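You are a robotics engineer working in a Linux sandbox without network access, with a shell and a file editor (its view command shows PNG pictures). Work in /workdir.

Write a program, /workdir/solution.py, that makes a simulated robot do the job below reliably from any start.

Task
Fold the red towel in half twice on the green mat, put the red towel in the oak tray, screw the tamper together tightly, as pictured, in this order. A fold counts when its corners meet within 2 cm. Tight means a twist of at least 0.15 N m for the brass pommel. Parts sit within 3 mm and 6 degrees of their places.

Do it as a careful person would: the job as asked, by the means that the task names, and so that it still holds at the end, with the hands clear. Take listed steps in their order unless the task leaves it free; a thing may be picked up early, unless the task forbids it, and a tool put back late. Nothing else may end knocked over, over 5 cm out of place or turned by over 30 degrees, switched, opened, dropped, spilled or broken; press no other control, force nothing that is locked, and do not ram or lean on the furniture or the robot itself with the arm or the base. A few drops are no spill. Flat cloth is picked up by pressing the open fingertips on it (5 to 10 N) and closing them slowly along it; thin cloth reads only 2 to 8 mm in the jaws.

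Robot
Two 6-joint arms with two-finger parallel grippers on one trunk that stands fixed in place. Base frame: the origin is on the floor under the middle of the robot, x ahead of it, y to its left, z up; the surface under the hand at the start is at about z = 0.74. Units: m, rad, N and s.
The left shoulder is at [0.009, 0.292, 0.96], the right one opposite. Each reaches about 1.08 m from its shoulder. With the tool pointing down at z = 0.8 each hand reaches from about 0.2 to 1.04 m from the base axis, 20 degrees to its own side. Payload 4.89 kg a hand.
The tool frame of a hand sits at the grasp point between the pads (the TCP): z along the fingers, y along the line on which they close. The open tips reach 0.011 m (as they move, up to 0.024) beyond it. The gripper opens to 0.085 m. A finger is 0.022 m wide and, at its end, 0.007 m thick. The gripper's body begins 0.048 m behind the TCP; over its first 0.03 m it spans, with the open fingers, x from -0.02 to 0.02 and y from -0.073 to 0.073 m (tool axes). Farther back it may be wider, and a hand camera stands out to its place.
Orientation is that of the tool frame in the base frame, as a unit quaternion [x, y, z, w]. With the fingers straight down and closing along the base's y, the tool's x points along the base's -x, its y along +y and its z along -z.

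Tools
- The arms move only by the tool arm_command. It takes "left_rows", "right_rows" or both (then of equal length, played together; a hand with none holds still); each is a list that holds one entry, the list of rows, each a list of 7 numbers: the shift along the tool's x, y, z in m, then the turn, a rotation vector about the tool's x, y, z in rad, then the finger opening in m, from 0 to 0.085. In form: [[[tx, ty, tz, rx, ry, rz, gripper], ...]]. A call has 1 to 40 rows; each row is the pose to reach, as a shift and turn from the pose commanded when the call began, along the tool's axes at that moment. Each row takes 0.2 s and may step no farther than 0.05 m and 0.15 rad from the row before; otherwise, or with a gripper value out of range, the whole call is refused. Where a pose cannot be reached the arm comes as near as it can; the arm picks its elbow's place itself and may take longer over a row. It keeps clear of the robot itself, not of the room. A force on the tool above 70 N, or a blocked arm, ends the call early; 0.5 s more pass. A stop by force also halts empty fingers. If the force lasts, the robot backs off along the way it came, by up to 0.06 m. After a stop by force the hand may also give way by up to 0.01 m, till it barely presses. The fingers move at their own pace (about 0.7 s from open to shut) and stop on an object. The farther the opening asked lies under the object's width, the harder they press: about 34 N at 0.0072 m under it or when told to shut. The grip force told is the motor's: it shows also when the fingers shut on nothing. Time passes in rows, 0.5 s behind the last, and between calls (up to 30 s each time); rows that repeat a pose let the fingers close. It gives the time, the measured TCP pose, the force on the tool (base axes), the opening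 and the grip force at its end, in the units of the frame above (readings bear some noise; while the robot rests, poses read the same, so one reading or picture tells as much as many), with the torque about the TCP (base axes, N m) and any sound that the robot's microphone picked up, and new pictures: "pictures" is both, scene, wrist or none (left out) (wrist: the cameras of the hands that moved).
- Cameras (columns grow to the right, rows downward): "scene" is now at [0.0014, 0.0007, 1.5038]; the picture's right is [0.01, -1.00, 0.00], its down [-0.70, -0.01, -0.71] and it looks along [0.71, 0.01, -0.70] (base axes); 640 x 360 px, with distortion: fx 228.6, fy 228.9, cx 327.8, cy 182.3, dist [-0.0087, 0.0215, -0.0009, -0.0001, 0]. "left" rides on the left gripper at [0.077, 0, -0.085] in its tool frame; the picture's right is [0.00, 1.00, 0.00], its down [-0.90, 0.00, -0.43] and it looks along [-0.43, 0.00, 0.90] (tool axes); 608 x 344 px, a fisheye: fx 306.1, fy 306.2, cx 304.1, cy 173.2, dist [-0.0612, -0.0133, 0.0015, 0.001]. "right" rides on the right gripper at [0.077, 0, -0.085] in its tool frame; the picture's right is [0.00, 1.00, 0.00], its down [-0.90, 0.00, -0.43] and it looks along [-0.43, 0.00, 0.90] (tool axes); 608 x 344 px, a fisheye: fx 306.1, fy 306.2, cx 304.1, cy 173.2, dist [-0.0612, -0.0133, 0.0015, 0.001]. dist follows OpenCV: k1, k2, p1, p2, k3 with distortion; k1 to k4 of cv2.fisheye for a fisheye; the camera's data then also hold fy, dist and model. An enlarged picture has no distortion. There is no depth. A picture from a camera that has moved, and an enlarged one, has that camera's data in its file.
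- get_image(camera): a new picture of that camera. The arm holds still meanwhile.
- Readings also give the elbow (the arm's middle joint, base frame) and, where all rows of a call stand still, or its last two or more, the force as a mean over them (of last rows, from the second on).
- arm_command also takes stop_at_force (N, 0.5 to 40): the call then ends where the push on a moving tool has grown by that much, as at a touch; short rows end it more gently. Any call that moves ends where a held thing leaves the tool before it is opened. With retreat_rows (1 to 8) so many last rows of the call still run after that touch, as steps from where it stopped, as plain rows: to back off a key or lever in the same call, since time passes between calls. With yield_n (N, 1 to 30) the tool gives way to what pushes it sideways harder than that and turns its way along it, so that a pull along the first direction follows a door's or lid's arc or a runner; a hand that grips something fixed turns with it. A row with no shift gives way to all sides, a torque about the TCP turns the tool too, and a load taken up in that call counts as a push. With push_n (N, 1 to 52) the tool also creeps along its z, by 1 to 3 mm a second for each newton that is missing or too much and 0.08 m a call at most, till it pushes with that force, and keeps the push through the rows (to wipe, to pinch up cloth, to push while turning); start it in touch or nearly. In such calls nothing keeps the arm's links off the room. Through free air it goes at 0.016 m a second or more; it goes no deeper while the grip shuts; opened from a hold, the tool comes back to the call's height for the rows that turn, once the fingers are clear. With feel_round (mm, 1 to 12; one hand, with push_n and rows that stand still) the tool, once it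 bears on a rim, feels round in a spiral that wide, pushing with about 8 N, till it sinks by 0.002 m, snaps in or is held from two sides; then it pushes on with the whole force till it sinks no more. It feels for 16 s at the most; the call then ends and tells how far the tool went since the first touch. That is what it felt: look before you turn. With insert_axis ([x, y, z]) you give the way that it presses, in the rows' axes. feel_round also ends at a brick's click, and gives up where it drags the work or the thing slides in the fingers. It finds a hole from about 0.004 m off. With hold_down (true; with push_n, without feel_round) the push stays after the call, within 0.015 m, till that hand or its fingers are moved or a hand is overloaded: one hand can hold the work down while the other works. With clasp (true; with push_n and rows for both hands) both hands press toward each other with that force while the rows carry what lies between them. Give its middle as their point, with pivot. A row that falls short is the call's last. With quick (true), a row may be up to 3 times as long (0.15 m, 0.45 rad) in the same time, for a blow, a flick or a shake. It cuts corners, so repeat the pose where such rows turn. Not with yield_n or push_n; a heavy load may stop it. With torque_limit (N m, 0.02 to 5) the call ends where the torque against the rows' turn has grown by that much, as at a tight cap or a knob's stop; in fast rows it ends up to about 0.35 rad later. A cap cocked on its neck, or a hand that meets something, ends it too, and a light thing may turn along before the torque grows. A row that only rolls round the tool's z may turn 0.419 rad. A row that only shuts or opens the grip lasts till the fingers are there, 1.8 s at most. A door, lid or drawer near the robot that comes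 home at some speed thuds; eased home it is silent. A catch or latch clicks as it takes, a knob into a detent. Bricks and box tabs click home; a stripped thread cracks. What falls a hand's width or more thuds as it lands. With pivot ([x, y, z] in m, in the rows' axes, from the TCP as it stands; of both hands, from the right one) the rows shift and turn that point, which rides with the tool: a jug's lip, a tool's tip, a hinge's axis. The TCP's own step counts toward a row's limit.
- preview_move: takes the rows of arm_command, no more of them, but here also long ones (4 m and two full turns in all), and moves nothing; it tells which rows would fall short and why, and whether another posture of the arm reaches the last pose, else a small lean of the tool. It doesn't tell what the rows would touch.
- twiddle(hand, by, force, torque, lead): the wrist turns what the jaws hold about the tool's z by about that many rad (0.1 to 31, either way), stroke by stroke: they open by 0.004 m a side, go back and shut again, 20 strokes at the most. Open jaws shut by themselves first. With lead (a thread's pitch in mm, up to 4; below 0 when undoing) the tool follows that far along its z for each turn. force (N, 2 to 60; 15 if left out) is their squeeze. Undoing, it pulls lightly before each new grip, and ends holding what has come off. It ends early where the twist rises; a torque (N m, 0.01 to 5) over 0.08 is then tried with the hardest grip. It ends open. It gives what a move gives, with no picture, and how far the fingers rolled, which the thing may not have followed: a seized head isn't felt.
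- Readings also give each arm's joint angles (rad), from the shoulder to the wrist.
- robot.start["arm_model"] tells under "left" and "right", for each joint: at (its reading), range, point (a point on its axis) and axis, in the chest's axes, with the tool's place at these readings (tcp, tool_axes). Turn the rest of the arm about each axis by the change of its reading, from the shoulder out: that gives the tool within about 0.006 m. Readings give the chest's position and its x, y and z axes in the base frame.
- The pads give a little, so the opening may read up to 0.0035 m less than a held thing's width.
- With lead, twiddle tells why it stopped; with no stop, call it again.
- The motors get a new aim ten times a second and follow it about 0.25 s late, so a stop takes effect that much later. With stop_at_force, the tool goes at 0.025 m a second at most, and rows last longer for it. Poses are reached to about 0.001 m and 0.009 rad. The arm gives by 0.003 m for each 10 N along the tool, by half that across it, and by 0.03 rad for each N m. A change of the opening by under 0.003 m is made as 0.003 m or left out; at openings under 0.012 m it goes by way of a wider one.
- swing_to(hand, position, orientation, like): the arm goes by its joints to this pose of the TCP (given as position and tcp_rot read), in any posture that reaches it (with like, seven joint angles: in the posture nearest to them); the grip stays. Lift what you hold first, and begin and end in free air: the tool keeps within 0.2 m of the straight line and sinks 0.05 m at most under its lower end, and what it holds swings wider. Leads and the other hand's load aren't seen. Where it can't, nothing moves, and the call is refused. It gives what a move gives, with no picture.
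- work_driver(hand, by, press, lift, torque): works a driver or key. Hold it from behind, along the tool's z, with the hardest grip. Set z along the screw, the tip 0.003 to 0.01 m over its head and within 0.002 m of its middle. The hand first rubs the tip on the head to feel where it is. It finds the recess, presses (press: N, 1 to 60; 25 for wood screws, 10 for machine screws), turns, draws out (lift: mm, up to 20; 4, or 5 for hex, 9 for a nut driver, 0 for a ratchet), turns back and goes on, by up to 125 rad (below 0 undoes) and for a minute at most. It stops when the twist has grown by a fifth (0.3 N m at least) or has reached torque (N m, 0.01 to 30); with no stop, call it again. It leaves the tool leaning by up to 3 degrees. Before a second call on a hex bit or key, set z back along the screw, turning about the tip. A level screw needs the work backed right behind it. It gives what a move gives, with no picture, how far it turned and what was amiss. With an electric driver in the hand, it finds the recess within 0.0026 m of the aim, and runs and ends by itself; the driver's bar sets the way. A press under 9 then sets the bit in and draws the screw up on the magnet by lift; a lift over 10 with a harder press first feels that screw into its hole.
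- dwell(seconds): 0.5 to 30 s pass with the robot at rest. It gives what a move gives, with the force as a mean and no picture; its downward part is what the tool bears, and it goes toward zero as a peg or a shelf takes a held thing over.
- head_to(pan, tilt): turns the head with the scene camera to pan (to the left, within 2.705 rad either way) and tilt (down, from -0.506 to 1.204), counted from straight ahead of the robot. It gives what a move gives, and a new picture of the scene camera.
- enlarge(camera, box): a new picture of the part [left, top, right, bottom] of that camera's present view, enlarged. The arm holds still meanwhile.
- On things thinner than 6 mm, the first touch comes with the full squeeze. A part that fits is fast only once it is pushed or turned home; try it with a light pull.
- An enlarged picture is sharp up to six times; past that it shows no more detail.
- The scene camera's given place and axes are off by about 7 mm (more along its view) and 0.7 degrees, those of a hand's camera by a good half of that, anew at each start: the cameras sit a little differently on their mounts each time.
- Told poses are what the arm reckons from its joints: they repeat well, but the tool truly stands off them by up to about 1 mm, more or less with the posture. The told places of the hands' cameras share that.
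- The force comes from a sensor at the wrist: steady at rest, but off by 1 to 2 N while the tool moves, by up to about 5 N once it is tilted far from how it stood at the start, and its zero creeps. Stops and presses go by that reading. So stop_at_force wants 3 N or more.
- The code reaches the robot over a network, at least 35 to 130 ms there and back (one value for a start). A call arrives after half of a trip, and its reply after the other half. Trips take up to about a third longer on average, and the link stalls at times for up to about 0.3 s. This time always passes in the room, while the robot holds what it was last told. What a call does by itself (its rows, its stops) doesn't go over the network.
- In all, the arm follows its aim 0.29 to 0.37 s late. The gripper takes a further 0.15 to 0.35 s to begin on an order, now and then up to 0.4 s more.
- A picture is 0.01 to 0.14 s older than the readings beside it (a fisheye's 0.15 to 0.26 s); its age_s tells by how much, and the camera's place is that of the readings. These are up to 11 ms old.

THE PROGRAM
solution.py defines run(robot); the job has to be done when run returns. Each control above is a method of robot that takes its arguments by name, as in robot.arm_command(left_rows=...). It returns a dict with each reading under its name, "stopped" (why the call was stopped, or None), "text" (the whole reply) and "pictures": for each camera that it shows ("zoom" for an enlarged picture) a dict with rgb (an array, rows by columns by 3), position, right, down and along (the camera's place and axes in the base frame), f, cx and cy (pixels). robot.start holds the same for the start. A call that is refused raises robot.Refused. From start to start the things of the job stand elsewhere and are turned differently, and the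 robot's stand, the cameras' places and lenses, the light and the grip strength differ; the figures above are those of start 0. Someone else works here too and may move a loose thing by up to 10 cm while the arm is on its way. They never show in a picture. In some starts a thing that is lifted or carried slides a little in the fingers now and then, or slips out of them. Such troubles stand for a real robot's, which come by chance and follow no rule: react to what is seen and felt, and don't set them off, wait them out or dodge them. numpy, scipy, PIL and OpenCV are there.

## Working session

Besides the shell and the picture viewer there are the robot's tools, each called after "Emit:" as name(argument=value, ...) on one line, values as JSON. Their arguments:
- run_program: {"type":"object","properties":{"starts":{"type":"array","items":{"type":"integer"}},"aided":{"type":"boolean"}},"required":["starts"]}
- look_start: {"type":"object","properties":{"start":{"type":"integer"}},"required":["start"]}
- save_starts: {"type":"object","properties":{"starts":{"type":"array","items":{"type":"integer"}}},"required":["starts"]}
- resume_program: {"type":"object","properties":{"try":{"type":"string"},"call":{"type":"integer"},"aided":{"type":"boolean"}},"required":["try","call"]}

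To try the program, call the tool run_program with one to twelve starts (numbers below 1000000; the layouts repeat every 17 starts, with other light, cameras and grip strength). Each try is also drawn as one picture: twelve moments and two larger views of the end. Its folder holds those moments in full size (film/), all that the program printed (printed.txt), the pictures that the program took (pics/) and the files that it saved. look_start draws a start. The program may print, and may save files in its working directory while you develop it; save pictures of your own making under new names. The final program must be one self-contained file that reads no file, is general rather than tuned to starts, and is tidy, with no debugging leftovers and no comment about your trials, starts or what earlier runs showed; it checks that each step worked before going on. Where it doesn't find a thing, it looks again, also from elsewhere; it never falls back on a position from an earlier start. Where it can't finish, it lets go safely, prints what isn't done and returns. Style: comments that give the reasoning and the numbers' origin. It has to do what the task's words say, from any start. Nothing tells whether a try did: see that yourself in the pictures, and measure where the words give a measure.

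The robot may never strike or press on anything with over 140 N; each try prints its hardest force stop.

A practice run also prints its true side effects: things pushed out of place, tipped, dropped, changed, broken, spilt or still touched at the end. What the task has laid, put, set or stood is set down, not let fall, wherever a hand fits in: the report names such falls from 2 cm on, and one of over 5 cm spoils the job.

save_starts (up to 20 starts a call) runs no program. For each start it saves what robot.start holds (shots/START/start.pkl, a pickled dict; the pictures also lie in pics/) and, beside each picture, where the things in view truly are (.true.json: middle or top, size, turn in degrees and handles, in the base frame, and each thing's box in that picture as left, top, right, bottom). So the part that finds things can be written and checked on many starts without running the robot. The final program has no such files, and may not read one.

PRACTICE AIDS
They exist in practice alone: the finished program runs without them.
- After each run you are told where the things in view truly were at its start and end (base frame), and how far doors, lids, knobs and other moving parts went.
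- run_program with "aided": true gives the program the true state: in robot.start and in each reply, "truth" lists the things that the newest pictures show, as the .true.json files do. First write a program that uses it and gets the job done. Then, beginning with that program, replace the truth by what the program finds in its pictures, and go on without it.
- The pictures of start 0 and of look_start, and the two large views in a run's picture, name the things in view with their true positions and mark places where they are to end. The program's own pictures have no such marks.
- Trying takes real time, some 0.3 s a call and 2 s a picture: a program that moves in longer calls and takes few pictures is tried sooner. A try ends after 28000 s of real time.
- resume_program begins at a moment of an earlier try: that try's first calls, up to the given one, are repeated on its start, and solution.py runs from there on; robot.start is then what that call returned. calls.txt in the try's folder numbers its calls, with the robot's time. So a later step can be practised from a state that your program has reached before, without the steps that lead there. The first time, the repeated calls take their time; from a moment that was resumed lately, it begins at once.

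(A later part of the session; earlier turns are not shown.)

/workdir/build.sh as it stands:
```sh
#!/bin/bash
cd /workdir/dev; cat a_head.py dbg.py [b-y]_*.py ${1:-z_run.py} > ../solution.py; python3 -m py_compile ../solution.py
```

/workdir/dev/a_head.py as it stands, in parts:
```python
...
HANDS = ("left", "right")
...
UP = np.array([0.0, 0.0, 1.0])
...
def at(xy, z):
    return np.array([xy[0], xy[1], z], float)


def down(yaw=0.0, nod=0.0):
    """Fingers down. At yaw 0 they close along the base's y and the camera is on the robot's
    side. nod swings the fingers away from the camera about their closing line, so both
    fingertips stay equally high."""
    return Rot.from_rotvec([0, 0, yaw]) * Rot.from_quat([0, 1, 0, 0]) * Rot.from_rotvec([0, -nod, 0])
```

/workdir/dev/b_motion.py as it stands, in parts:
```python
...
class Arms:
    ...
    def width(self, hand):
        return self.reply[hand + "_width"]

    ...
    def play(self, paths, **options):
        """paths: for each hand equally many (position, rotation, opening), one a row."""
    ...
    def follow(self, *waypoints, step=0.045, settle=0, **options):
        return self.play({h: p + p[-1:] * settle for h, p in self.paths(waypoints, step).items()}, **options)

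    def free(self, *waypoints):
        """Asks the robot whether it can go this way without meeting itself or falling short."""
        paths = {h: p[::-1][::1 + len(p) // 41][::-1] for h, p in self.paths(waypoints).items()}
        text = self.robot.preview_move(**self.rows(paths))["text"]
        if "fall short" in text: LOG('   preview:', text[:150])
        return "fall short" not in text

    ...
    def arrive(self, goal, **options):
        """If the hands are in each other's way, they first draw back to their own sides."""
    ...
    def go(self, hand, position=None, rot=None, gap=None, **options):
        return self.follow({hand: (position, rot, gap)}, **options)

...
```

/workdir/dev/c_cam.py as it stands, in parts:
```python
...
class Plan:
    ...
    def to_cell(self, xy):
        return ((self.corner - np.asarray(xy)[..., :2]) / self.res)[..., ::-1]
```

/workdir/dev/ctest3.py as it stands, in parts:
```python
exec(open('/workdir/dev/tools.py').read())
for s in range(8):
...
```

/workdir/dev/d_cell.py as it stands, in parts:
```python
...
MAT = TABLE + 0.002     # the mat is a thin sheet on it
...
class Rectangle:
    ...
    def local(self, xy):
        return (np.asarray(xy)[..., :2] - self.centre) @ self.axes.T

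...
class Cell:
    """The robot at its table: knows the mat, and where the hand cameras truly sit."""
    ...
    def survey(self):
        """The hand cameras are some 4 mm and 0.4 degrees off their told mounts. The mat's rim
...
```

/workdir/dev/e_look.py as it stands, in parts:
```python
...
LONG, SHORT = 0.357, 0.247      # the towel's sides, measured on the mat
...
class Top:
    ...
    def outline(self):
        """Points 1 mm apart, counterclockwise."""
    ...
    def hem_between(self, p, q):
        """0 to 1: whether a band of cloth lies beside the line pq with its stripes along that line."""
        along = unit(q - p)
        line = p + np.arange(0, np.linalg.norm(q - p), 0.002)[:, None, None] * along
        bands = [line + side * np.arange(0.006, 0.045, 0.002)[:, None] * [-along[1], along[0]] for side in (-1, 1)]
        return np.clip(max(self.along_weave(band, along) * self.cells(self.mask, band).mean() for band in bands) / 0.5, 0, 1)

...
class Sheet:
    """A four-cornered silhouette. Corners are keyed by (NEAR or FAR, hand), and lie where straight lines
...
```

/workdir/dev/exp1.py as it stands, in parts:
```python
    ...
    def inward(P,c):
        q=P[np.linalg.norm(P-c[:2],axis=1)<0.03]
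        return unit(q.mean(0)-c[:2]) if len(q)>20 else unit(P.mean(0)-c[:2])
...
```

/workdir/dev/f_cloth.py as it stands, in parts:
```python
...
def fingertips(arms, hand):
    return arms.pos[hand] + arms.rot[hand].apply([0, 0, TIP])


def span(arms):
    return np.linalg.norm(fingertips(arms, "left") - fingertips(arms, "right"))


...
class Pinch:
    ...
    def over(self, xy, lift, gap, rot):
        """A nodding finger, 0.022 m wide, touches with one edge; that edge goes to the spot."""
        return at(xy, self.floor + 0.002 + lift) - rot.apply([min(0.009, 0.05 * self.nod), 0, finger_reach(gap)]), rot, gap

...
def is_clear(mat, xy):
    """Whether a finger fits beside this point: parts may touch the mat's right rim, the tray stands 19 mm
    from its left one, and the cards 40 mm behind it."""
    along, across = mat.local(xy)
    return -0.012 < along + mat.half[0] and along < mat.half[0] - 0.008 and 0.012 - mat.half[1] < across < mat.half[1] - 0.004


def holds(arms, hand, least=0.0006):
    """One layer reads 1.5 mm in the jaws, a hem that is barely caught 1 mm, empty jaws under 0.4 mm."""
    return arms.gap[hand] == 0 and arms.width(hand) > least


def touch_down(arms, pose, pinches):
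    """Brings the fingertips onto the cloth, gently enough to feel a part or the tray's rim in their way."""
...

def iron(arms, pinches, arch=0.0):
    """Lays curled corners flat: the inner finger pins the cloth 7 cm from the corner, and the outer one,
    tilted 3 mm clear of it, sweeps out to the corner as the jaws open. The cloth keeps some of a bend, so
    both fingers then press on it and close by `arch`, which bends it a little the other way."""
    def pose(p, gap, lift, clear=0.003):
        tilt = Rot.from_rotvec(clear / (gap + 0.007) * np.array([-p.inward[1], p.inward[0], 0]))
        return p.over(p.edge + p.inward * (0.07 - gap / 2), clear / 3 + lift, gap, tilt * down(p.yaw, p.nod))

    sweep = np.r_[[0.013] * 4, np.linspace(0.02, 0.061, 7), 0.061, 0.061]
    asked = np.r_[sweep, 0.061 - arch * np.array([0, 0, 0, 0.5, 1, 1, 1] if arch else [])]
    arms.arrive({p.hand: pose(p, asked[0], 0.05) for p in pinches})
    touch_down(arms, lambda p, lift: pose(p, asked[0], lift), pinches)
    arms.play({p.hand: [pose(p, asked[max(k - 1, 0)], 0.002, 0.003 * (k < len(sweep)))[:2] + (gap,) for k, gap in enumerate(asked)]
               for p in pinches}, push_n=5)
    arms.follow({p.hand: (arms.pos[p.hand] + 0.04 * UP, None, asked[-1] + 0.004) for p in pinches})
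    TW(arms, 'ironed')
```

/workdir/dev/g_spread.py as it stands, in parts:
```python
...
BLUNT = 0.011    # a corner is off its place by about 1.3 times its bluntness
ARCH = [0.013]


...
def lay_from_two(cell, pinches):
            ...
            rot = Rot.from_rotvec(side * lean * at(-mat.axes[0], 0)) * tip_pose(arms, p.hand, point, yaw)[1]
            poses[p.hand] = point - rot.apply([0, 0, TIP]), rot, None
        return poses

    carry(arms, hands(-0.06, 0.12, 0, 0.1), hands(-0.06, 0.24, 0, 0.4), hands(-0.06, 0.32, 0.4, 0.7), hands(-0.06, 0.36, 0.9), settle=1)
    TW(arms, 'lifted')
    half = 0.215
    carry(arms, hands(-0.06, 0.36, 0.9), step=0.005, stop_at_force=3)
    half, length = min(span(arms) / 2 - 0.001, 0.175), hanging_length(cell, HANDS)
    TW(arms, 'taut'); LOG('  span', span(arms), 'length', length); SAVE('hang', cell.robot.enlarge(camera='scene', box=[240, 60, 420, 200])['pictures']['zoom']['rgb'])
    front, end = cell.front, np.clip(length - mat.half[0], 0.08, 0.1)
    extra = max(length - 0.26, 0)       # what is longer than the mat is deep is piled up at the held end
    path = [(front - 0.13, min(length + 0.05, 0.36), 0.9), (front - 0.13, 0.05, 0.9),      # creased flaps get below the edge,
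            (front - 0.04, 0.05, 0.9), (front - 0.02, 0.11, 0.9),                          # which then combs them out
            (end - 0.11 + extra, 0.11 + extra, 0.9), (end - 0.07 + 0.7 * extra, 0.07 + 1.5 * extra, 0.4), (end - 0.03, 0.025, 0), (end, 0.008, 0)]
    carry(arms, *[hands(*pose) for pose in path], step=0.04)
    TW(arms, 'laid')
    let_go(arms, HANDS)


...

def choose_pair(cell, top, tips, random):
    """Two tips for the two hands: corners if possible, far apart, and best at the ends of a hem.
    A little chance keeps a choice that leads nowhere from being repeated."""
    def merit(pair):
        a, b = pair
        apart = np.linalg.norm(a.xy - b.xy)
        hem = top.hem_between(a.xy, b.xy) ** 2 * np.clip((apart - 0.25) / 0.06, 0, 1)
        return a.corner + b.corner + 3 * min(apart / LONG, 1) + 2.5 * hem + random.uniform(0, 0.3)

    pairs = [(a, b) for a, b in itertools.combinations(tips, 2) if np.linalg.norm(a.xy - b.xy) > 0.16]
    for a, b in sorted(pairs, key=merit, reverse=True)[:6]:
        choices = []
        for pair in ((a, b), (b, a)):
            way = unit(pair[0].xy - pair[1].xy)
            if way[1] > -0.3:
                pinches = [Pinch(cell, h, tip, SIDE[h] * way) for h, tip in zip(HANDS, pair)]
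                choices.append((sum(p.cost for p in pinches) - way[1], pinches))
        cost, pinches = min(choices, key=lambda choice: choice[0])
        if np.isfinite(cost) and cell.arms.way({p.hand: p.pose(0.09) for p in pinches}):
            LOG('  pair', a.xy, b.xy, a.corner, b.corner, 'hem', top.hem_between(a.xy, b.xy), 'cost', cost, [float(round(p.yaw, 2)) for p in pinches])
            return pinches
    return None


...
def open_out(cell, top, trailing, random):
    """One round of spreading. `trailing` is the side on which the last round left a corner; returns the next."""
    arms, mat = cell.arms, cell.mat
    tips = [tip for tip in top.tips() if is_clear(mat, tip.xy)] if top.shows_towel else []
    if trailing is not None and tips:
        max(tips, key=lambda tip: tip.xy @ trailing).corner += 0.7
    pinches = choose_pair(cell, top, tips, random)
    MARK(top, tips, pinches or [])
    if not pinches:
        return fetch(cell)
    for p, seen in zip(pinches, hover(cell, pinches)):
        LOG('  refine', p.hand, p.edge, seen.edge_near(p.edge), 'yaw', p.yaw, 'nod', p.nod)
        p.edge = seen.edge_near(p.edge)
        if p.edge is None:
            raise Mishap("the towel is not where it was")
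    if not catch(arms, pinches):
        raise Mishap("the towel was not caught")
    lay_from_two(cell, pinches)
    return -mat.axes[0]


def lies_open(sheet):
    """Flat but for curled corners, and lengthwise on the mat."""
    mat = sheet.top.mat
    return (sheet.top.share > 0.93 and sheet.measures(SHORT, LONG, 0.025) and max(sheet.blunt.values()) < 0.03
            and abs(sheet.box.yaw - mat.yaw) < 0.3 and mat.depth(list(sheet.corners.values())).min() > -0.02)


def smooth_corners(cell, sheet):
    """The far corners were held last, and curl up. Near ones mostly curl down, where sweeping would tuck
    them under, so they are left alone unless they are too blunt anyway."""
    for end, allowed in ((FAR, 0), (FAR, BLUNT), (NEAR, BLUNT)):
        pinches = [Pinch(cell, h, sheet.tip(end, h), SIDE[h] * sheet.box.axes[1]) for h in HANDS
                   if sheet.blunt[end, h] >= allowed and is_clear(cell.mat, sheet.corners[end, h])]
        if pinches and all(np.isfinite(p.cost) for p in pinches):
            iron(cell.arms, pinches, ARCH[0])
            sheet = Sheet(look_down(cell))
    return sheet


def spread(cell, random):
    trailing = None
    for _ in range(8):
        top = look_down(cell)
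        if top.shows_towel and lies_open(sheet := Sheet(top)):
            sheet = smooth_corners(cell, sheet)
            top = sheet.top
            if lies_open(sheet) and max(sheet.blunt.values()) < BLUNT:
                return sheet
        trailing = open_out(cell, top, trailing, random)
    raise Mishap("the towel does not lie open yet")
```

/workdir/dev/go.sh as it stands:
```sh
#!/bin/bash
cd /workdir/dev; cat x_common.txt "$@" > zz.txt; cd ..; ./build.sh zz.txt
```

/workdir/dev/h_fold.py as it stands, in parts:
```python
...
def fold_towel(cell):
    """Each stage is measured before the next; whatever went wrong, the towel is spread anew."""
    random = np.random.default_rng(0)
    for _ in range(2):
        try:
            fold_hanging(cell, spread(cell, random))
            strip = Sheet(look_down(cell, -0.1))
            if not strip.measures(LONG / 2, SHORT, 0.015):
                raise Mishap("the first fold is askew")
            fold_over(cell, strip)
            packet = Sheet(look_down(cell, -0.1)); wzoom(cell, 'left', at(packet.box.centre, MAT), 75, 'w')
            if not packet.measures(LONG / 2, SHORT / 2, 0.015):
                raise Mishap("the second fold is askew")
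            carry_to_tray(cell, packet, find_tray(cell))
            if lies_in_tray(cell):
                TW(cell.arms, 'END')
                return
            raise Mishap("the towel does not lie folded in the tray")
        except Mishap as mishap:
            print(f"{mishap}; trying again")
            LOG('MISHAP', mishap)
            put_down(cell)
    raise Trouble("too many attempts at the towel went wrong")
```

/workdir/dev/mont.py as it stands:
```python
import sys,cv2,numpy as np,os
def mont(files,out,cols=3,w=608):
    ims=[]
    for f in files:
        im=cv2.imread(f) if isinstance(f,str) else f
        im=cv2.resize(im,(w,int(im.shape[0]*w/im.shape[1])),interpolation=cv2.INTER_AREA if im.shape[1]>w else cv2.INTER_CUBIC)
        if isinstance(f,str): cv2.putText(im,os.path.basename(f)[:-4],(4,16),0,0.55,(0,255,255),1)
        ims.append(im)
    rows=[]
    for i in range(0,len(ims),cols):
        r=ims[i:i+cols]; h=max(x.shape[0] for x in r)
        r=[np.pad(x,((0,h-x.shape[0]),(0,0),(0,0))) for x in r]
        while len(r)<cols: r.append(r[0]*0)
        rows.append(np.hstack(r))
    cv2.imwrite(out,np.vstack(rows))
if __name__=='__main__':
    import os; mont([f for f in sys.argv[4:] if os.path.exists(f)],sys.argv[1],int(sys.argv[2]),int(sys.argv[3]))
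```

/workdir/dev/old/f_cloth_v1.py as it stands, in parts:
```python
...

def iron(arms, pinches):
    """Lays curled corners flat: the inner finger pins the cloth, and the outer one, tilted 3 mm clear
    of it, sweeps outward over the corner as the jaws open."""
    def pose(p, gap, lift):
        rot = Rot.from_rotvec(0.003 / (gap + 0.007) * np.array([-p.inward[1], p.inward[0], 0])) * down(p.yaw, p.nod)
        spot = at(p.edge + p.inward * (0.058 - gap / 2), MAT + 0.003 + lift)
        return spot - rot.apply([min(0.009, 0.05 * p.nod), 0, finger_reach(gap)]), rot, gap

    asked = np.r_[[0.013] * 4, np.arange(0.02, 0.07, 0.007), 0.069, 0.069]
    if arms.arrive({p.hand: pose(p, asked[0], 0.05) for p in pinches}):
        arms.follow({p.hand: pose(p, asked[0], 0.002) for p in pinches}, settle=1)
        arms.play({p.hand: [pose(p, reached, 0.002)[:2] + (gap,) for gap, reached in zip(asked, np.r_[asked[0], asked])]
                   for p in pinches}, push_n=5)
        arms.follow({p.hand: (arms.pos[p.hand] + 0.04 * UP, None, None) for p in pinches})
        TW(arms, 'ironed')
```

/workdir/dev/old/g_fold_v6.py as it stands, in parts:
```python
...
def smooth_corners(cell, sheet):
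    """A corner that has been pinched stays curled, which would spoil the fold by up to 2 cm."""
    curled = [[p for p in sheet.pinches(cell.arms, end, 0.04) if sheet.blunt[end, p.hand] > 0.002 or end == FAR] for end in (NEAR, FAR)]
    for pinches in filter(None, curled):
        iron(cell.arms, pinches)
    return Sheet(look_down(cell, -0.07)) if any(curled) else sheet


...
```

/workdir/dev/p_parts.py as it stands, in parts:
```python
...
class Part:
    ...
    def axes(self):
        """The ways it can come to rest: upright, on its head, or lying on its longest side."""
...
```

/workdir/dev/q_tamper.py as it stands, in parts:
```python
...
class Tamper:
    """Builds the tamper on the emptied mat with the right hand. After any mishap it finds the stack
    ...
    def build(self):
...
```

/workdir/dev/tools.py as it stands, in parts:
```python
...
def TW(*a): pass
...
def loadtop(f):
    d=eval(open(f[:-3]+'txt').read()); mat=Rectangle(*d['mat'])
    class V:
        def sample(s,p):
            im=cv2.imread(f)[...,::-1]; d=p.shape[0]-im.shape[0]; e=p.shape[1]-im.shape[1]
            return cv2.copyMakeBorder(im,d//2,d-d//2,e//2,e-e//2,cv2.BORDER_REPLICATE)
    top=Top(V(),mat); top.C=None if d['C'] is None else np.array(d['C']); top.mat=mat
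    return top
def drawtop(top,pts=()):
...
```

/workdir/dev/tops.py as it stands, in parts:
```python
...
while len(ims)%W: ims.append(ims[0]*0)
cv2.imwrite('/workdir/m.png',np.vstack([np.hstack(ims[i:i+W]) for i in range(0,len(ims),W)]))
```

```bash
cd /workdir/dev; cp g_spread.py old/g_spread_064.py; cp f_cloth.py old/f_cloth_064.py; cp h_fold.py old/h_fold_064.py
python3 - <<'EOF'
import re
f=open('f_cloth.py').read()
i=f.index('def iron(')
f=f[:i]+'''def iron(arms, pinches):
    """Lays curled corners flat: the inner finger pins the cloth 7 cm from the corner, and the outer one,
    tilted 3 mm clear of it, sweeps out to the corner as the jaws open."""
    def pose(p, gap, lift):
        tilt = Rot.from_rotvec(0.003 / (gap + 0.007) * np.array([-p.inward[1], p.inward[0], 0]))
        return p.over(p.edge + p.inward * (0.07 - gap / 2), 0.001 + lift, gap, tilt * down(p.yaw, p.nod))

    asked = np.r_[[0.013] * 4, np.linspace(0.02, 0.061, 7), 0.061, 0.061]
    reached = np.r_[asked[0], asked[:-1]]
    arms.arrive({p.hand: pose(p, asked[0], 0.05) for p in pinches})
    touch_down(arms, lambda p, lift: pose(p, asked[0], lift), pinches)
    arms.play({p.hand: [(*pose(p, r, 0.002)[:2], g) for g, r in zip(asked, reached)] for p in pinches}, push_n=5)
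    arms.follow({p.hand: (arms.pos[p.hand] + 0.04 * UP, None, 0.065) for p in pinches})
    TW(arms, 'ironed')
'''
open('f_cloth.py','w').write(f)
g=open('g_spread.py').read()
g=g.replace("ARCH = [0.013]\n","").replace("iron(cell.arms, pinches, ARCH[0])","iron(cell.arms, pinches)")
g=g.replace("min(span(arms) / 2 - 0.001, 0.175)","min(span(arms) / 2 - 0.001, 0.167)")
g=g.replace("""    extra = max(length - 0.26, 0)       # what is longer than the mat is deep is piled up at the held end
""","""    extra = max(length - 0.25, 0)
""")
g=g.replace("""            (end - 0.11 + extra, 0.11 + extra, 0.9), (end - 0.07 + 0.7 * extra, 0.07 + 1.5 * extra, 0.4), (end - 0.03, 0.025, 0), (end, 0.008, 0)]
""","""            (end - 0.11 + extra, 0.11 + extra, 0.9), (end - 0.11 - 0.2 * extra, 0.11 - 0.2 * extra, 0.9),    # a pleat takes up what is too long
            (end - 0.07, 0.07, 0.4), (end - 0.03, 0.025, 0), (end, 0.008, 0)]
""")
i=g.index('def choose_pair('); j=g.index('    pairs = [(a, b)')
g=g[:i]+'''def merit(top, a, b):
    """What two tips are worth as holds. Best are the ends of a long hem; from a short one the towel lands
    with a long one free. Stripes along the line between them show a hem that no other layer covers.
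    A hem that lies flat and yet measures too little ends in a turned-in strip, which holding it would keep."""
    apart = np.linalg.norm(a.xy - b.xy)
    long = np.interp(apart, [0.32, 0.335] if top.share > 0.75 else [0.25, 0.3], [0, 1])
    short = np.interp(apart, [0.18, 0.21, 0.26, 0.28], [0, 0.65, 0.65, 0])
    return a.corner + b.corner + 2 * min(apart / LONG, 1) + 4 * max(long, short) * top.hem_between(a.xy, b.xy) ** 2


def choose_pair(cell, top, tips, random):
    """The best two tips that the hands can take. A little chance keeps a choice that leads nowhere from being repeated."""
'''+g[j:]
g=g.replace("sorted(pairs, key=merit, reverse=True)[:6]","sorted(pairs, key=lambda pair: random.uniform(0, 0.4) - merit(top, *pair))[:6]")
g=g.replace("""    if trailing is not None and tips:
        max(tips, key=lambda tip: tip.xy @ trailing).corner += 0.7
""","""    for tip in tips if trailing is not None else ():
        tip.corner += 0.5 * ((top.outline - tip.xy) @ trailing < 0.03).all()
""")
open('g_spread.py','w').write(g)
EOF
cat > poltest.py <<'EOF'
exec(open('/workdir/dev/tools.py').read())
import collections
def LOG(*a): pass
files=[f for p in sys.argv[1:] for f in sorted(glob.glob(p+'/k*.png'))]
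ims=[]; cnt=collections.Counter()
for f in files:
    top=loadtop(f)
    if top.C is None or not top.shows_towel or top.share<0.33: continue
    if np.ptp(top.outline[:,0])<0.2 and np.ptp(top.outline[:,1])<0.27: continue
    if top.mat.local(top.outline)[:,0].min()<-0.175: continue
    sh=Sheet(top)
    if lies_open(sh): continue
    tips=[t for t in top.tips() if is_clear(top.mat,t.xy)]
    for tip in tips: tip.corner += 0.5 * ((top.outline - tip.xy) @ -top.mat.axes[0] < 0.03).all()
    pairs=[(a,b) for a,b in itertools.combinations(tips,2) if np.linalg.norm(a.xy-b.xy)>0.16]
    if not pairs: continue
    def kind(p):
        da,db=[np.linalg.norm(top.C[:,:2]-t.xy,axis=1) for t in p]; i,j=da.argmin(),db.argmin()
        k={frozenset((0,3)):'short',frozenset((1,2)):'short',frozenset((0,1)):'long',frozenset((2,3)):'long'}.get(frozenset((i,j)),'diag')
        d=max(da.min(),db.min()); return k+('0' if d<0.016 else '1' if d<0.03 else '2')
    best=max(pairs,key=lambda p:merit(top,*p))
    order=['long0','long1','short0','short1','long2','short2','diag0','diag1','diag2']
    avail=min(map(kind,pairs),key=order.index)
    cnt[(avail,kind(best))]+=1
    if order.index(kind(best))>order.index(avail) or kind(best)[-1]=='2':
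        im=drawtop(top,[t.xy for t in tips]); P=lambda xy: tuple(int(round(v)) for v in top.plan.to_cell(xy))
        cv2.line(im,P(best[0].xy),P(best[1].xy),(255,0,0),2); im=im[70:400,130:580].copy()
        cv2.putText(im,f"{avail}>{kind(best)} {top.hem_between(best[0].xy,best[1].xy):.2f} {np.linalg.norm(best[0].xy-best[1].xy)*1000:.0f}",(2,24),0,0.9,(0,255,255),2); ims.append(im)
for k in sorted(cnt): print(k,cnt[k])
mont(ims[:48],'/workdir/m.png',8,196); print(len(ims))
EOF
cd ..; python3 dev/poltest.py 'runs/06[134]*'
```

```text
('diag2', 'diag2') 7
('long0', 'diag0') 1
('long0', 'diag2') 2
('long0', 'long0') 20
('long0', 'long1') 4
('long0', 'long2') 8
('long0', 'short0') 11
('long0', 'short1') 5
('long0', 'short2') 4
('long1', 'diag0') 2
('long1', 'diag2') 2
('long1', 'long1') 11
('long1', 'long2') 5
('long1', 'short0') 6
('long1', 'short1') 4
('long1', 'short2') 1
('long2', 'diag0') 2
('long2', 'diag2') 1
('long2', 'long2') 11
('long2', 'short2') 8
('short0', 'long2') 3
('short0', 'short0') 9
('short1', 'short1') 4
('short1', 'short2') 2
89
```

View /workdir/m.png

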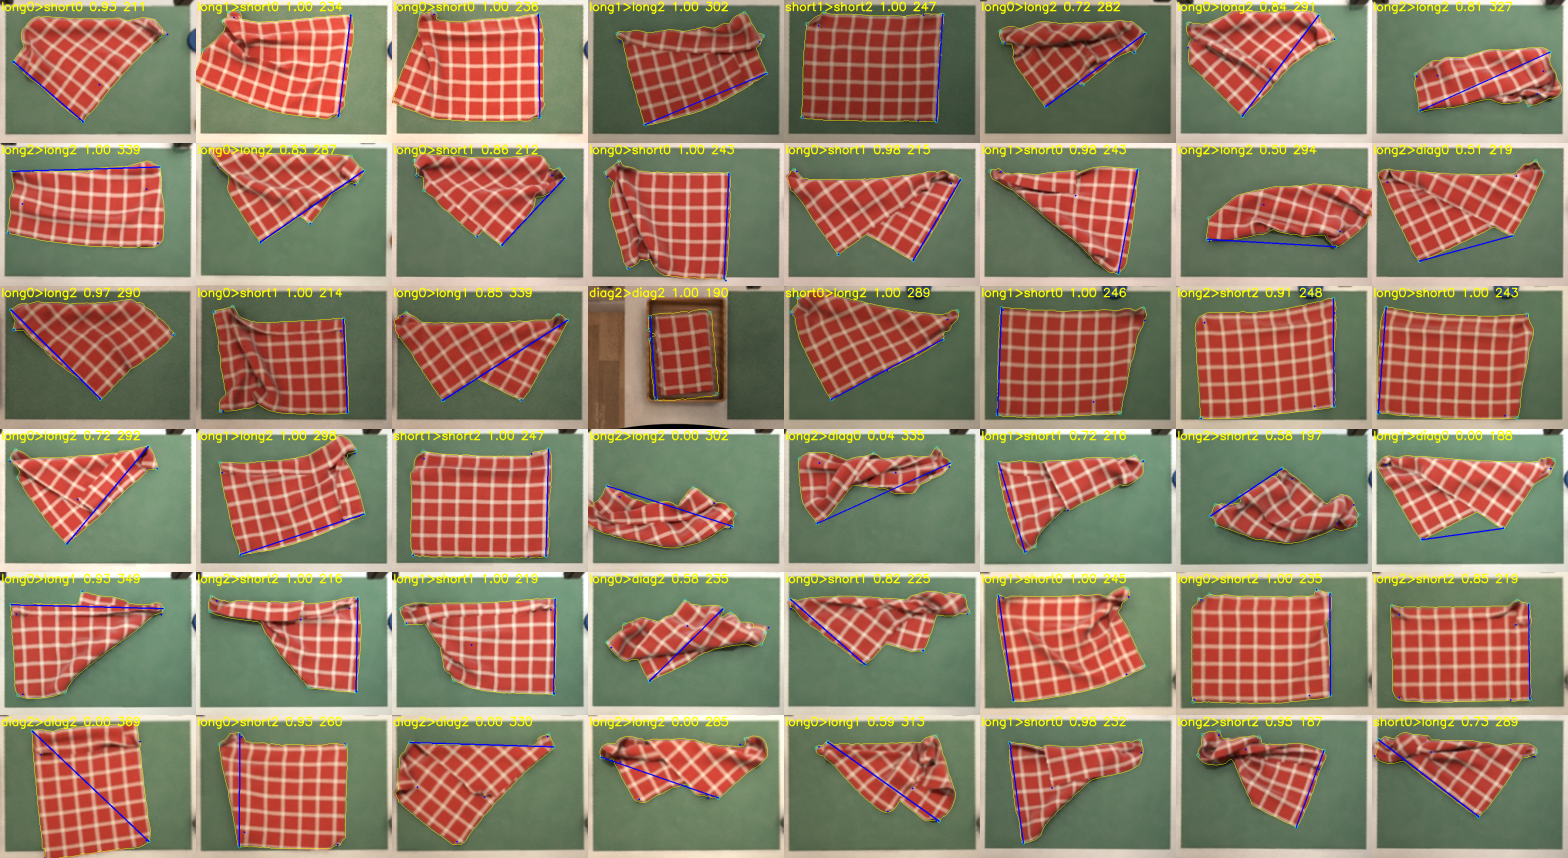

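```bash
cd /workdir/dev; python3 - <<'EOF'
g=open('g_spread.py').read()
g=g.replace("long = np.interp(apart, [0.32, 0.335] if top.share > 0.75 else [0.25, 0.3], [0, 1])","long = np.interp(apart, [0.315, 0.33, 0.34] if top.share > 0.75 else [0.25, 0.29, 0.34], [0, 0.7, 1.1])")
g=g.replace("[0, 0.65, 0.65, 0]","[0, 0.6, 0.6, 0]")
g=g.replace("""    trailing = None
    for _ in range(8):
""","""    trailing, allowed = None, BLUNT
    for _ in range(25):
""").replace("""max(sheet.blunt.values()) < BLUNT:
                return sheet
""","""max(sheet.blunt.values()) < allowed:
                return sheet
            allowed += 0.001        # a corner may be creased for good
""")
open('g_spread.py','w').write(g)
h=open('h_fold.py').read()
h=h.replace("""    for _ in range(2):
        try:
            fold_hanging""","""    for _ in range(12):
        try:
            fold_hanging""")
open('h_fold.py','w').write(h)
EOF
cat > z_run.py <<'EOF'


# ---------------------------------------------------------------------------- the job

def let_go_safely(cell):
    """A hand that holds something goes straight down till it touches, at most to the table, before it opens."""
    arms = cell.arms
    for hand in HANDS:
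        if holds(arms, hand):
            arms.go(hand, arms.pos[hand] - (fingertips(arms, hand)[2] - MAT - 0.005) * UP, step=0.005, stop_at_force=5)
        arms.go(hand, gap=min(arms.width(hand) + 0.025, 0.085), settle=2)
        arms.go(hand, at(arms.pos[hand], max(arms.pos[hand][2], MAT + 0.2)))


def run(robot):
    cell = Cell(robot)
    undone = ["the towel is not folded and in the tray", "the tamper is not screwed together"]
    try:
        cell.survey()
        fold_towel(cell)
        undone.pop(0)
        Tamper(cell).build()
        LOG('DONE', cell.arms.reply['clock'])
        print("Done: the towel lies folded in the tray, and the tamper is tight.")
    except (Trouble, robot.Refused) as trouble:
        LOG('TROUBLE', trouble)
        with contextlib.suppress(robot.Refused):
            let_go_safely(cell)
        print(f"Not finished, because {trouble}: {' and '.join(undone)}.")
EOF
cd ..; python3 dev/poltest.py 'runs/06[134]*'; cd dev; ./go.sh t_lib.txt z_run.py
```

```text
('diag2', 'diag2') 7
('long0', 'diag0') 1
('long0', 'diag2') 2
('long0', 'long0') 21
('long0', 'long1') 3
('long0', 'long2') 8
('long0', 'short0') 11
('long0', 'short1') 5
('long0', 'short2') 4
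('long1', 'diag0') 2
('long1', 'diag2') 2
('long1', 'long1') 11
('long1', 'long2') 6
('long1', 'short0') 6
('long1', 'short1') 3
('long1', 'short2') 1
('long2', 'diag0') 2
('long2', 'diag2') 1
('long2', 'long2') 11
('long2', 'short2') 8
('short0', 'long2') 4
('short0', 'short0') 8
('short1', 'short1') 4
('short1', 'short2') 2
89
```

Emit:
run_program(starts=[12,14,15,26,27,24,21,22], aided=true)

```text
start 12: the program ran to its end; ended at 2114 s after 1048 calls; force stops 0; side effects: none; picture: runs/065_start12/film.png
truly, at the start (base frame, m): red towel middle [0.784, -0.039, 0.759], its own corners [[0.705, -0.056, 0.747], [0.779, -0.14, 0.748], [0.804, -0.127, 0.743], [0.795, 0.085, 0.743]], 22% lying open; green mat top [0.745, -0.045, 0.742], turned -90.0 degrees; towel tray top [0.725, 0.304, 0.746], turned -92.0 degrees; tamping disc middle [0.622, -0.355, 0.777], turned -159.0 degrees; blue levelling collar middle [1.004, -0.252, 0.745], turned -12.0 degrees; walnut tamper grip middle [0.878, -0.34, 0.758], turned -83.0 degrees; brass pommel middle [0.747, -0.323, 0.749], turned 40.0 degrees; new seal middle [0.675, -0.453, 0.745], turned -90.0 degrees; oak tray middle [0.725, 0.304, 0.754], turned -92.0 degrees; brass crown disc middle [0.655, -0.531, 0.745], turned -90.0 degrees; cracked seal middle [0.76, -0.453, 0.745], turned -90.0 degrees; knurled nut middle [0.655, -0.603, 0.748], turned -90.0 degrees
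truly, at the end (base frame, m): red towel middle [0.712, 0.307, 0.753], its own corners [[0.634, 0.37, 0.767], [0.648, 0.357, 0.777], [0.635, 0.367, 0.748], [0.639, 0.362, 0.754]], 25% lying open; green mat top [0.745, -0.045, 0.742], turned -90.0 degrees; towel tray top [0.725, 0.304, 0.746], turned -92.0 degrees; tamping disc middle [0.772, -0.011, 0.779], turned 116.0 degrees; blue levelling collar middle [0.773, -0.011, 0.762], turned -101.0 degrees; walnut tamper grip middle [0.772, -0.011, 0.785], turned -169.0 degrees; brass pommel middle [0.772, -0.011, 0.812], turned -55.0 degrees; leaflet middle [1.055, 0.032, 0.873], turned -75.0 degrees; oak tray middle [0.725, 0.304, 0.754], turned -92.0 degrees
the towel slipped out of the fingers; trying again
the first fold is askew; trying again
the brass pommel did not go over the stud; trying again
Done: the towel lies folded in the tray, and the tamper is tight.

start 14: the program ran to its end; ended at 722 s after 355 calls; force stops 0; side effects: none; picture: runs/065_start14/film.png
truly, at the start (base frame, m): red towel middle [0.731, 0.002, 0.76], its own corners [[0.675, -0.051, 0.745], [0.786, -0.076, 0.746], [0.798, -0.062, 0.743], [0.667, 0.106, 0.744]], 22% lying open; green mat top [0.745, 0.005, 0.742], turned -90.0 degrees; towel tray top [0.725, 0.335, 0.746], turned -96.0 degrees; tamping disc middle [0.909, -0.269, 0.777], turned 93.0 degrees; blue levelling collar middle [0.765, -0.276, 0.745], turned 75.0 degrees; walnut tamper grip middle [0.688, -0.272, 0.758], turned -161.0 degrees; brass pommel middle [0.859, -0.342, 0.749], turned 149.0 degrees; new seal middle [0.675, -0.403, 0.745], turned -90.0 degrees; brass crown disc middle [0.655, -0.481, 0.745], turned -90.0 degrees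; cracked seal middle [0.76, -0.403, 0.745], turned -90.0 degrees; knurled nut middle [0.655, -0.553, 0.748], turned -90.0 degrees; oak tray middle [0.725, 0.335, 0.754], turned -96.0 degrees
truly, at the end (base frame, m): red towel middle [0.708, 0.339, 0.752], its own corners [[0.638, 0.403, 0.759], [0.65, 0.377, 0.753], [0.628, 0.403, 0.753], [0.631, 0.404, 0.76]], 26% lying open; green mat top [0.745, 0.005, 0.742], turned -90.0 degrees; towel tray top [0.725, 0.335, 0.746], turned -96.0 degrees; tamping disc middle [0.766, 0.045, 0.779], turned 29.0 degrees; blue levelling collar middle [0.766, 0.045, 0.762], turned 10.0 degrees; walnut tamper grip middle [0.766, 0.044, 0.785], turned 126.0 degrees; brass pommel middle [0.766, 0.045, 0.812], turned 73.0 degrees; oak tray middle [0.725, 0.335, 0.754], turned -96.0 degrees; leaflet middle [1.099, -0.112, 0.873], turned -104.0 degrees
Done: the towel lies folded in the tray, and the tamper is tight.

start 15: the program ran to its end; ended at 1505 s after 780 calls; force stops 0; side effects: none; picture: runs/065_start15/film.png
truly, at the start (base frame, m): red towel middle [0.798, 0.028, 0.76], its own corners [[0.74, -0.005, 0.743], [0.846, -0.066, 0.75], [0.858, -0.021, 0.743], [0.757, 0.139, 0.743]], 23% lying open; green mat top [0.745, 0.005, 0.742], turned -90.0 degrees; towel tray top [0.746, 0.333, 0.746], turned -89.0 degrees; tamping disc middle [0.711, -0.32, 0.777], turned 31.0 degrees; blue levelling collar middle [0.808, -0.279, 0.745], turned -69.0 degrees; walnut tamper grip middle [0.94, -0.072, 0.758], turned 13.0 degrees; brass pommel middle [0.896, -0.257, 0.749], turned -62.0 degrees; new seal middle [0.675, -0.403, 0.745], turned -90.0 degrees; brass crown disc middle [0.655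, -0.481, 0.745], turned -90.0 degrees; cracked seal middle [0.76, -0.403, 0.745], turned -90.0 degrees; knurled nut middle [0.655, -0.553, 0.748], turned -90.0 degrees; oak tray middle [0.746, 0.333, 0.754], turned -89.0 degrees
truly, at the end (base frame, m): red towel middle [0.73, 0.344, 0.754], its own corners [[0.64, 0.394, 0.747], [0.641, 0.389, 0.749], [0.65, 0.403, 0.752], [0.651, 0.393, 0.755]], 25% lying open; green mat top [0.745, 0.005, 0.742], turned -90.0 degrees; towel tray top [0.746, 0.333, 0.746], turned -89.0 degrees; tamping disc middle [0.765, 0.042, 0.779], turned -31.0 degrees; blue levelling collar middle [0.765, 0.042, 0.762], turned -135.0 degrees; walnut tamper grip middle [0.765, 0.042, 0.785], turned -65.0 degrees; brass pommel middle [0.765, 0.042, 0.812], turned -139.0 degrees; oak tray middle [0.746, 0.333, 0.754], turned -89.0 degrees; leaflet middle [1.097, -0.062, 0.873], turned -93.0 degrees
the towel slipped out of the fingers; trying again
Done: the towel lies folded in the tray, and the tamper is tight.

start 26: the program ran to its end; ended at 941 s after 484 calls; force stops 0; side effects: none; picture: runs/065_start26/film.png
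truly, at the start (base frame, m): red towel middle [0.766, 0.001, 0.758], its own corners [[0.706, 0.003, 0.743], [0.702, -0.126, 0.745], [0.819, -0.067, 0.743], [0.793, 0.129, 0.743]], 28% lying open; green mat top [0.745, 0.005, 0.742], turned -90.0 degrees; towel tray top [0.799, 0.342, 0.746], turned -86.0 degrees; tamping disc middle [0.94, -0.198, 0.777], turned -71.0 degrees; blue levelling collar middle [0.773, -0.303, 0.745], turned 172.0 degrees; walnut tamper grip middle [0.651, -0.27, 0.758], turned 45.0 degrees; brass pommel middle [1.046, -0.179, 0.749], turned 30.0 degrees; new seal middle [0.675, -0.403, 0.745], turned -90.0 degrees; brass crown disc middle [0.655, -0.481, 0.745], turned -90.0 degrees; cracked seal middle [0.76, -0.403, 0.745], turned -90.0 degrees; knurled nut middle [0.655, -0.553, 0.748], turned -90.0 degrees; oak tray middle [0.799, 0.342, 0.754], turned -86.0 degrees; yellow tray middle [0.72, -0.66, 0.751], turned -90.0 degrees
truly, at the end (base frame, m): red towel middle [0.787, 0.348, 0.751], its own corners [[0.704, 0.392, 0.767], [0.715, 0.378, 0.766], [0.692, 0.397, 0.749], [0.701, 0.397, 0.757]], 27% lying open; green mat top [0.745, 0.005, 0.742], turned -90.0 degrees; towel tray top [0.799, 0.342, 0.746], turned -86.0 degrees; tamping disc middle [0.768, 0.044, 0.779], turned -131.0 degrees; blue levelling collar middle [0.767, 0.044, 0.762], turned 115.0 degrees; walnut tamper grip middle [0.768, 0.044, 0.785], turned -10.0 degrees; brass pommel middle [0.768, 0.044, 0.812], turned -37.0 degrees; leaflet middle [1.046, 0.118, 0.873], turned -93.0 degrees; oak tray middle [0.799, 0.342, 0.754], turned -86.0 degrees
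Done: the towel lies folded in the tray, and the tamper is tight.

start 27: the program ran to its end; ended at 2343 s after 1206 calls; force stops 0; side effects: none; picture: runs/065_start27/film.png
truly, at the start (base frame, m): red towel middle [0.903, 0.003, 0.763], its own corners [[0.847, -0.022, 0.743], [0.929, -0.102, 0.761], [0.949, -0.042, 0.749], [0.892, 0.107, 0.743]], 22% lying open; green mat top [0.845, 0.005, 0.742], turned -90.0 degrees; towel tray top [0.828, 0.324, 0.746], turned -89.0 degrees; tamping disc middle [0.976, -0.301, 0.777], turned 133.0 degrees; blue levelling collar middle [0.875, -0.304, 0.745], turned -64.0 degrees; walnut tamper grip middle [0.783, -0.327, 0.758], turned 38.0 degrees; brass pommel middle [0.75, -0.262, 0.749], turned -146.0 degrees; oak tray middle [0.828, 0.324, 0.754], turned -89.0 degrees
truly, at the end (base frame, m): red towel middle [0.819, 0.328, 0.751], its own corners [[0.731, 0.368, 0.756], [0.732, 0.377, 0.762], [0.727, 0.368, 0.751], [0.737, 0.381, 0.747]], 26% lying open; green mat top [0.845, 0.005, 0.742], turned -90.0 degrees; towel tray top [0.828, 0.324, 0.746], turned -89.0 degrees; tamping disc middle [0.814, 0.025, 0.779], turned 50.0 degrees; blue levelling collar middle [0.815, 0.025, 0.762], turned 131.0 degrees; walnut tamper grip middle [0.814, 0.025, 0.785], turned -134.0 degrees; brass pommel middle [0.814, 0.025, 0.812], turned 31.0 degrees; oak tray middle [0.828, 0.324, 0.754], turned -89.0 degrees; leaflet middle [1.178, -0.121, 0.873], turned -100.0 degrees; new seal middle [0.775, -0.403, 0.745], turned -90.0 degrees; cracked seal middle [0.86, -0.403, 0.745], turned -90.0 degrees
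the towel slipped out of the fingers; trying again
a hand was stopped while it carried the towel; trying again
a hand was stopped while it carried the towel; trying again
a hand was stopped while it carried the towel; trying again
a finger met something beside the towel; trying again
a finger met something beside the towel; trying again
the blue collar slipped out of the fingers; trying again
the blue collar slipped out of the fingers; trying again
the blue collar slipped out of the fingers; trying again
Done: the towel lies folded in the tray, and the tamper is tight.

start 24: the program ran to its end; ended at 1122 s after 541 calls; force stops 0; side effects: none; picture: runs/065_start24/film.png
truly, at the start (base frame, m): red towel middle [0.746, 0.007, 0.762], its own corners [[0.693, -0.021, 0.743], [0.791, -0.085, 0.749], [0.799, -0.05, 0.743], [0.687, 0.12, 0.744]], 22% lying open; green mat top [0.745, 0.005, 0.742], turned -90.0 degrees; towel tray top [0.707, 0.329, 0.746], turned -93.0 degrees; tamping disc middle [0.657, -0.235, 0.777], turned -125.0 degrees; blue levelling collar middle [0.998, -0.165, 0.745], turned 75.0 degrees; walnut tamper grip middle [0.841, -0.295, 0.758], turned 47.0 degrees; brass pommel middle [0.597, -0.343, 0.749], turned -39.0 degrees; oak tray middle [0.707, 0.329, 0.754], turned -93.0 degrees; new seal middle [0.675, -0.403, 0.745], turned -90.0 degrees; cracked seal middle [0.76, -0.403, 0.745], turned -90.0 degrees; brass crown disc middle [0.655, -0.481, 0.745], turned -90.0 degrees; knurled nut middle [0.655, -0.553, 0.748], turned -90.0 degrees
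truly, at the end (base frame, m): red towel middle [0.697, 0.337, 0.75], its own corners [[0.618, 0.395, 0.766], [0.618, 0.385, 0.765], [0.614, 0.395, 0.751], [0.616, 0.387, 0.75]], 27% lying open; green mat top [0.745, 0.005, 0.742], turned -90.0 degrees; towel tray top [0.707, 0.329, 0.746], turned -93.0 degrees; tamping disc middle [0.767, 0.049, 0.779], turned 86.0 degrees; blue levelling collar middle [0.767, 0.049, 0.762], turned -38.0 degrees; walnut tamper grip middle [0.767, 0.049, 0.785], turned -105.0 degrees; brass pommel middle [0.767, 0.049, 0.812], turned -166.0 degrees; oak tray middle [0.707, 0.329, 0.754], turned -93.0 degrees; leaflet middle [1.068, 0.106, 0.873], turned -86.0 degrees
the tamping disc slipped out of the fingers; trying again
the blue collar slipped out of the fingers; trying again
a finger met something beside the blue collar; trying again
the blue collar slipped out of the fingers; trying again
the walnut grip slipped out of the fingers; trying again
the brass pommel slipped out of the fingers; trying again
Done: the towel lies folded in the tray, and the tamper is tight.

start 21: the program ran to its end; ended at 731 s after 492 calls; force stops 0; side effects: none; picture: runs/065_start21/film.png
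truly, at the start (base frame, m): red towel middle [0.814, 0.034, 0.758], its own corners [[0.756, 0.031, 0.743], [0.75, -0.1, 0.745], [0.862, -0.028, 0.743], [0.876, 0.157, 0.743]], 29% lying open; green mat top [0.795, -0.045, 0.742], turned -90.0 degrees; towel tray top [0.862, 0.291, 0.746], turned -89.0 degrees; tamping disc middle [0.944, -0.343, 0.777], turned -36.0 degrees; blue levelling collar middle [0.841, -0.289, 0.745], turned -2.0 degrees; walnut tamper grip middle [0.728, -0.295, 0.758], turned -98.0 degrees; brass pommel middle [0.728, -0.355, 0.749], turned 122.0 degrees; new seal middle [0.725, -0.453, 0.745], turned -90.0 degrees; brass crown disc middle [0.705, -0.531, 0.745], turned -90.0 degrees; cracked seal middle [0.81, -0.453, 0.745], turned -90.0 degrees; knurled nut middle [0.705, -0.603, 0.748], turned -90.0 degrees; yellow tray middle [0.77, -0.71, 0.751], turned -90.0 degrees; oak tray middle [0.862, 0.291, 0.754], turned -89.0 degrees
truly, at the end (base frame, m): red towel middle [0.829, 0.029, 0.756], its own corners [[0.765, 0.159, 0.743], [0.89, 0.1, 0.753], [0.93, -0.015, 0.744], [0.675, -0.049, 0.743]], 52% lying open; green mat top [0.795, -0.045, 0.742], turned -90.0 degrees; towel tray top [0.862, 0.291, 0.746], turned -89.0 degrees; tamping disc middle [0.944, -0.343, 0.777], turned -36.0 degrees; blue levelling collar middle [0.841, -0.289, 0.745], turned -2.0 degrees; walnut tamper grip middle [0.728, -0.295, 0.758], turned -98.0 degrees; brass pommel middle [0.728, -0.355, 0.749], turned 122.0 degrees; oak tray middle [0.862, 0.291, 0.754], turned -89.0 degrees; leaflet middle [1.164, -0.165, 0.873], turned -89.0 degrees
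a hand was stopped while it carried the towel; trying again
a hand was stopped while it carried the towel; trying again
the hands could not get there; trying again
the hands could not get there; trying again
the hands could not get there; trying again
the hands could not get there; trying again
the hands could not get there; trying again
the hands could not get there; trying again
the hands could not get there; trying again
the hands could not get there; trying again
the hands could not get there; trying again
the hands could not get there; trying again
Not finished, because too many attempts at the towel went wrong: the towel is not folded and in the tray and the tamper is not screwed together.

start 22: the program ran to its end; ended at 805 s after 405 calls; force stops 0; side effects: none; picture: runs/065_start22/film.png
truly, at the start (base frame, m): red towel middle [0.772, -0.002, 0.76], its own corners [[0.697, -0.026, 0.743], [0.777, -0.102, 0.748], [0.811, -0.078, 0.743], [0.759, 0.121, 0.744]], 25% lying open; green mat top [0.745, 0.005, 0.742], turned -90.0 degrees; towel tray top [0.755, 0.342, 0.746], turned -92.0 degrees; tamping disc middle [0.908, -0.184, 0.778], turned -156.0 degrees; blue levelling collar middle [0.783, -0.266, 0.745], turned -76.0 degrees; walnut tamper grip middle [0.86, -0.334, 0.758], turned 15.0 degrees; brass pommel middle [0.614, -0.304, 0.749], turned 46.0 degrees; new seal middle [0.675, -0.403, 0.745], turned -90.0 degrees; brass crown disc middle [0.655, -0.481, 0.745], turned -90.0 degrees; cracked seal middle [0.76, -0.403, 0.745], turned -90.0 degrees; knurled nut middle [0.655, -0.553, 0.748], turned -90.0 degrees; yellow tray middle [0.72, -0.66, 0.751], turned -90.0 degrees; oak tray middle [0.755, 0.342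, 0.754], turned -92.0 degrees; leaflet middle [1.009, -0.57, 0.873], turned -90.0 degrees
truly, at the end (base frame, m): red towel middle [0.744, 0.343, 0.751], its own corners [[0.667, 0.408, 0.747], [0.666, 0.406, 0.756], [0.664, 0.403, 0.756], [0.665, 0.394, 0.764]], 26% lying open; green mat top [0.745, 0.005, 0.742], turned -90.0 degrees; towel tray top [0.755, 0.342, 0.746], turned -92.0 degrees; tamping disc middle [0.765, 0.042, 0.779], turned 143.0 degrees; blue levelling collar middle [0.765, 0.042, 0.762], turned -134.0 degrees; walnut tamper grip middle [0.766, 0.042, 0.785], turned -36.0 degrees; brass pommel middle [0.765, 0.042, 0.812], turned -20.0 degrees; oak tray middle [0.755, 0.342, 0.754], turned -92.0 degrees; leaflet middle [1.106, -0.061, 0.873], turned -86.0 degrees
a hand was stopped while it carried the towel; trying again
Done: the towel lies folded in the tray, and the tamper is tight.
```

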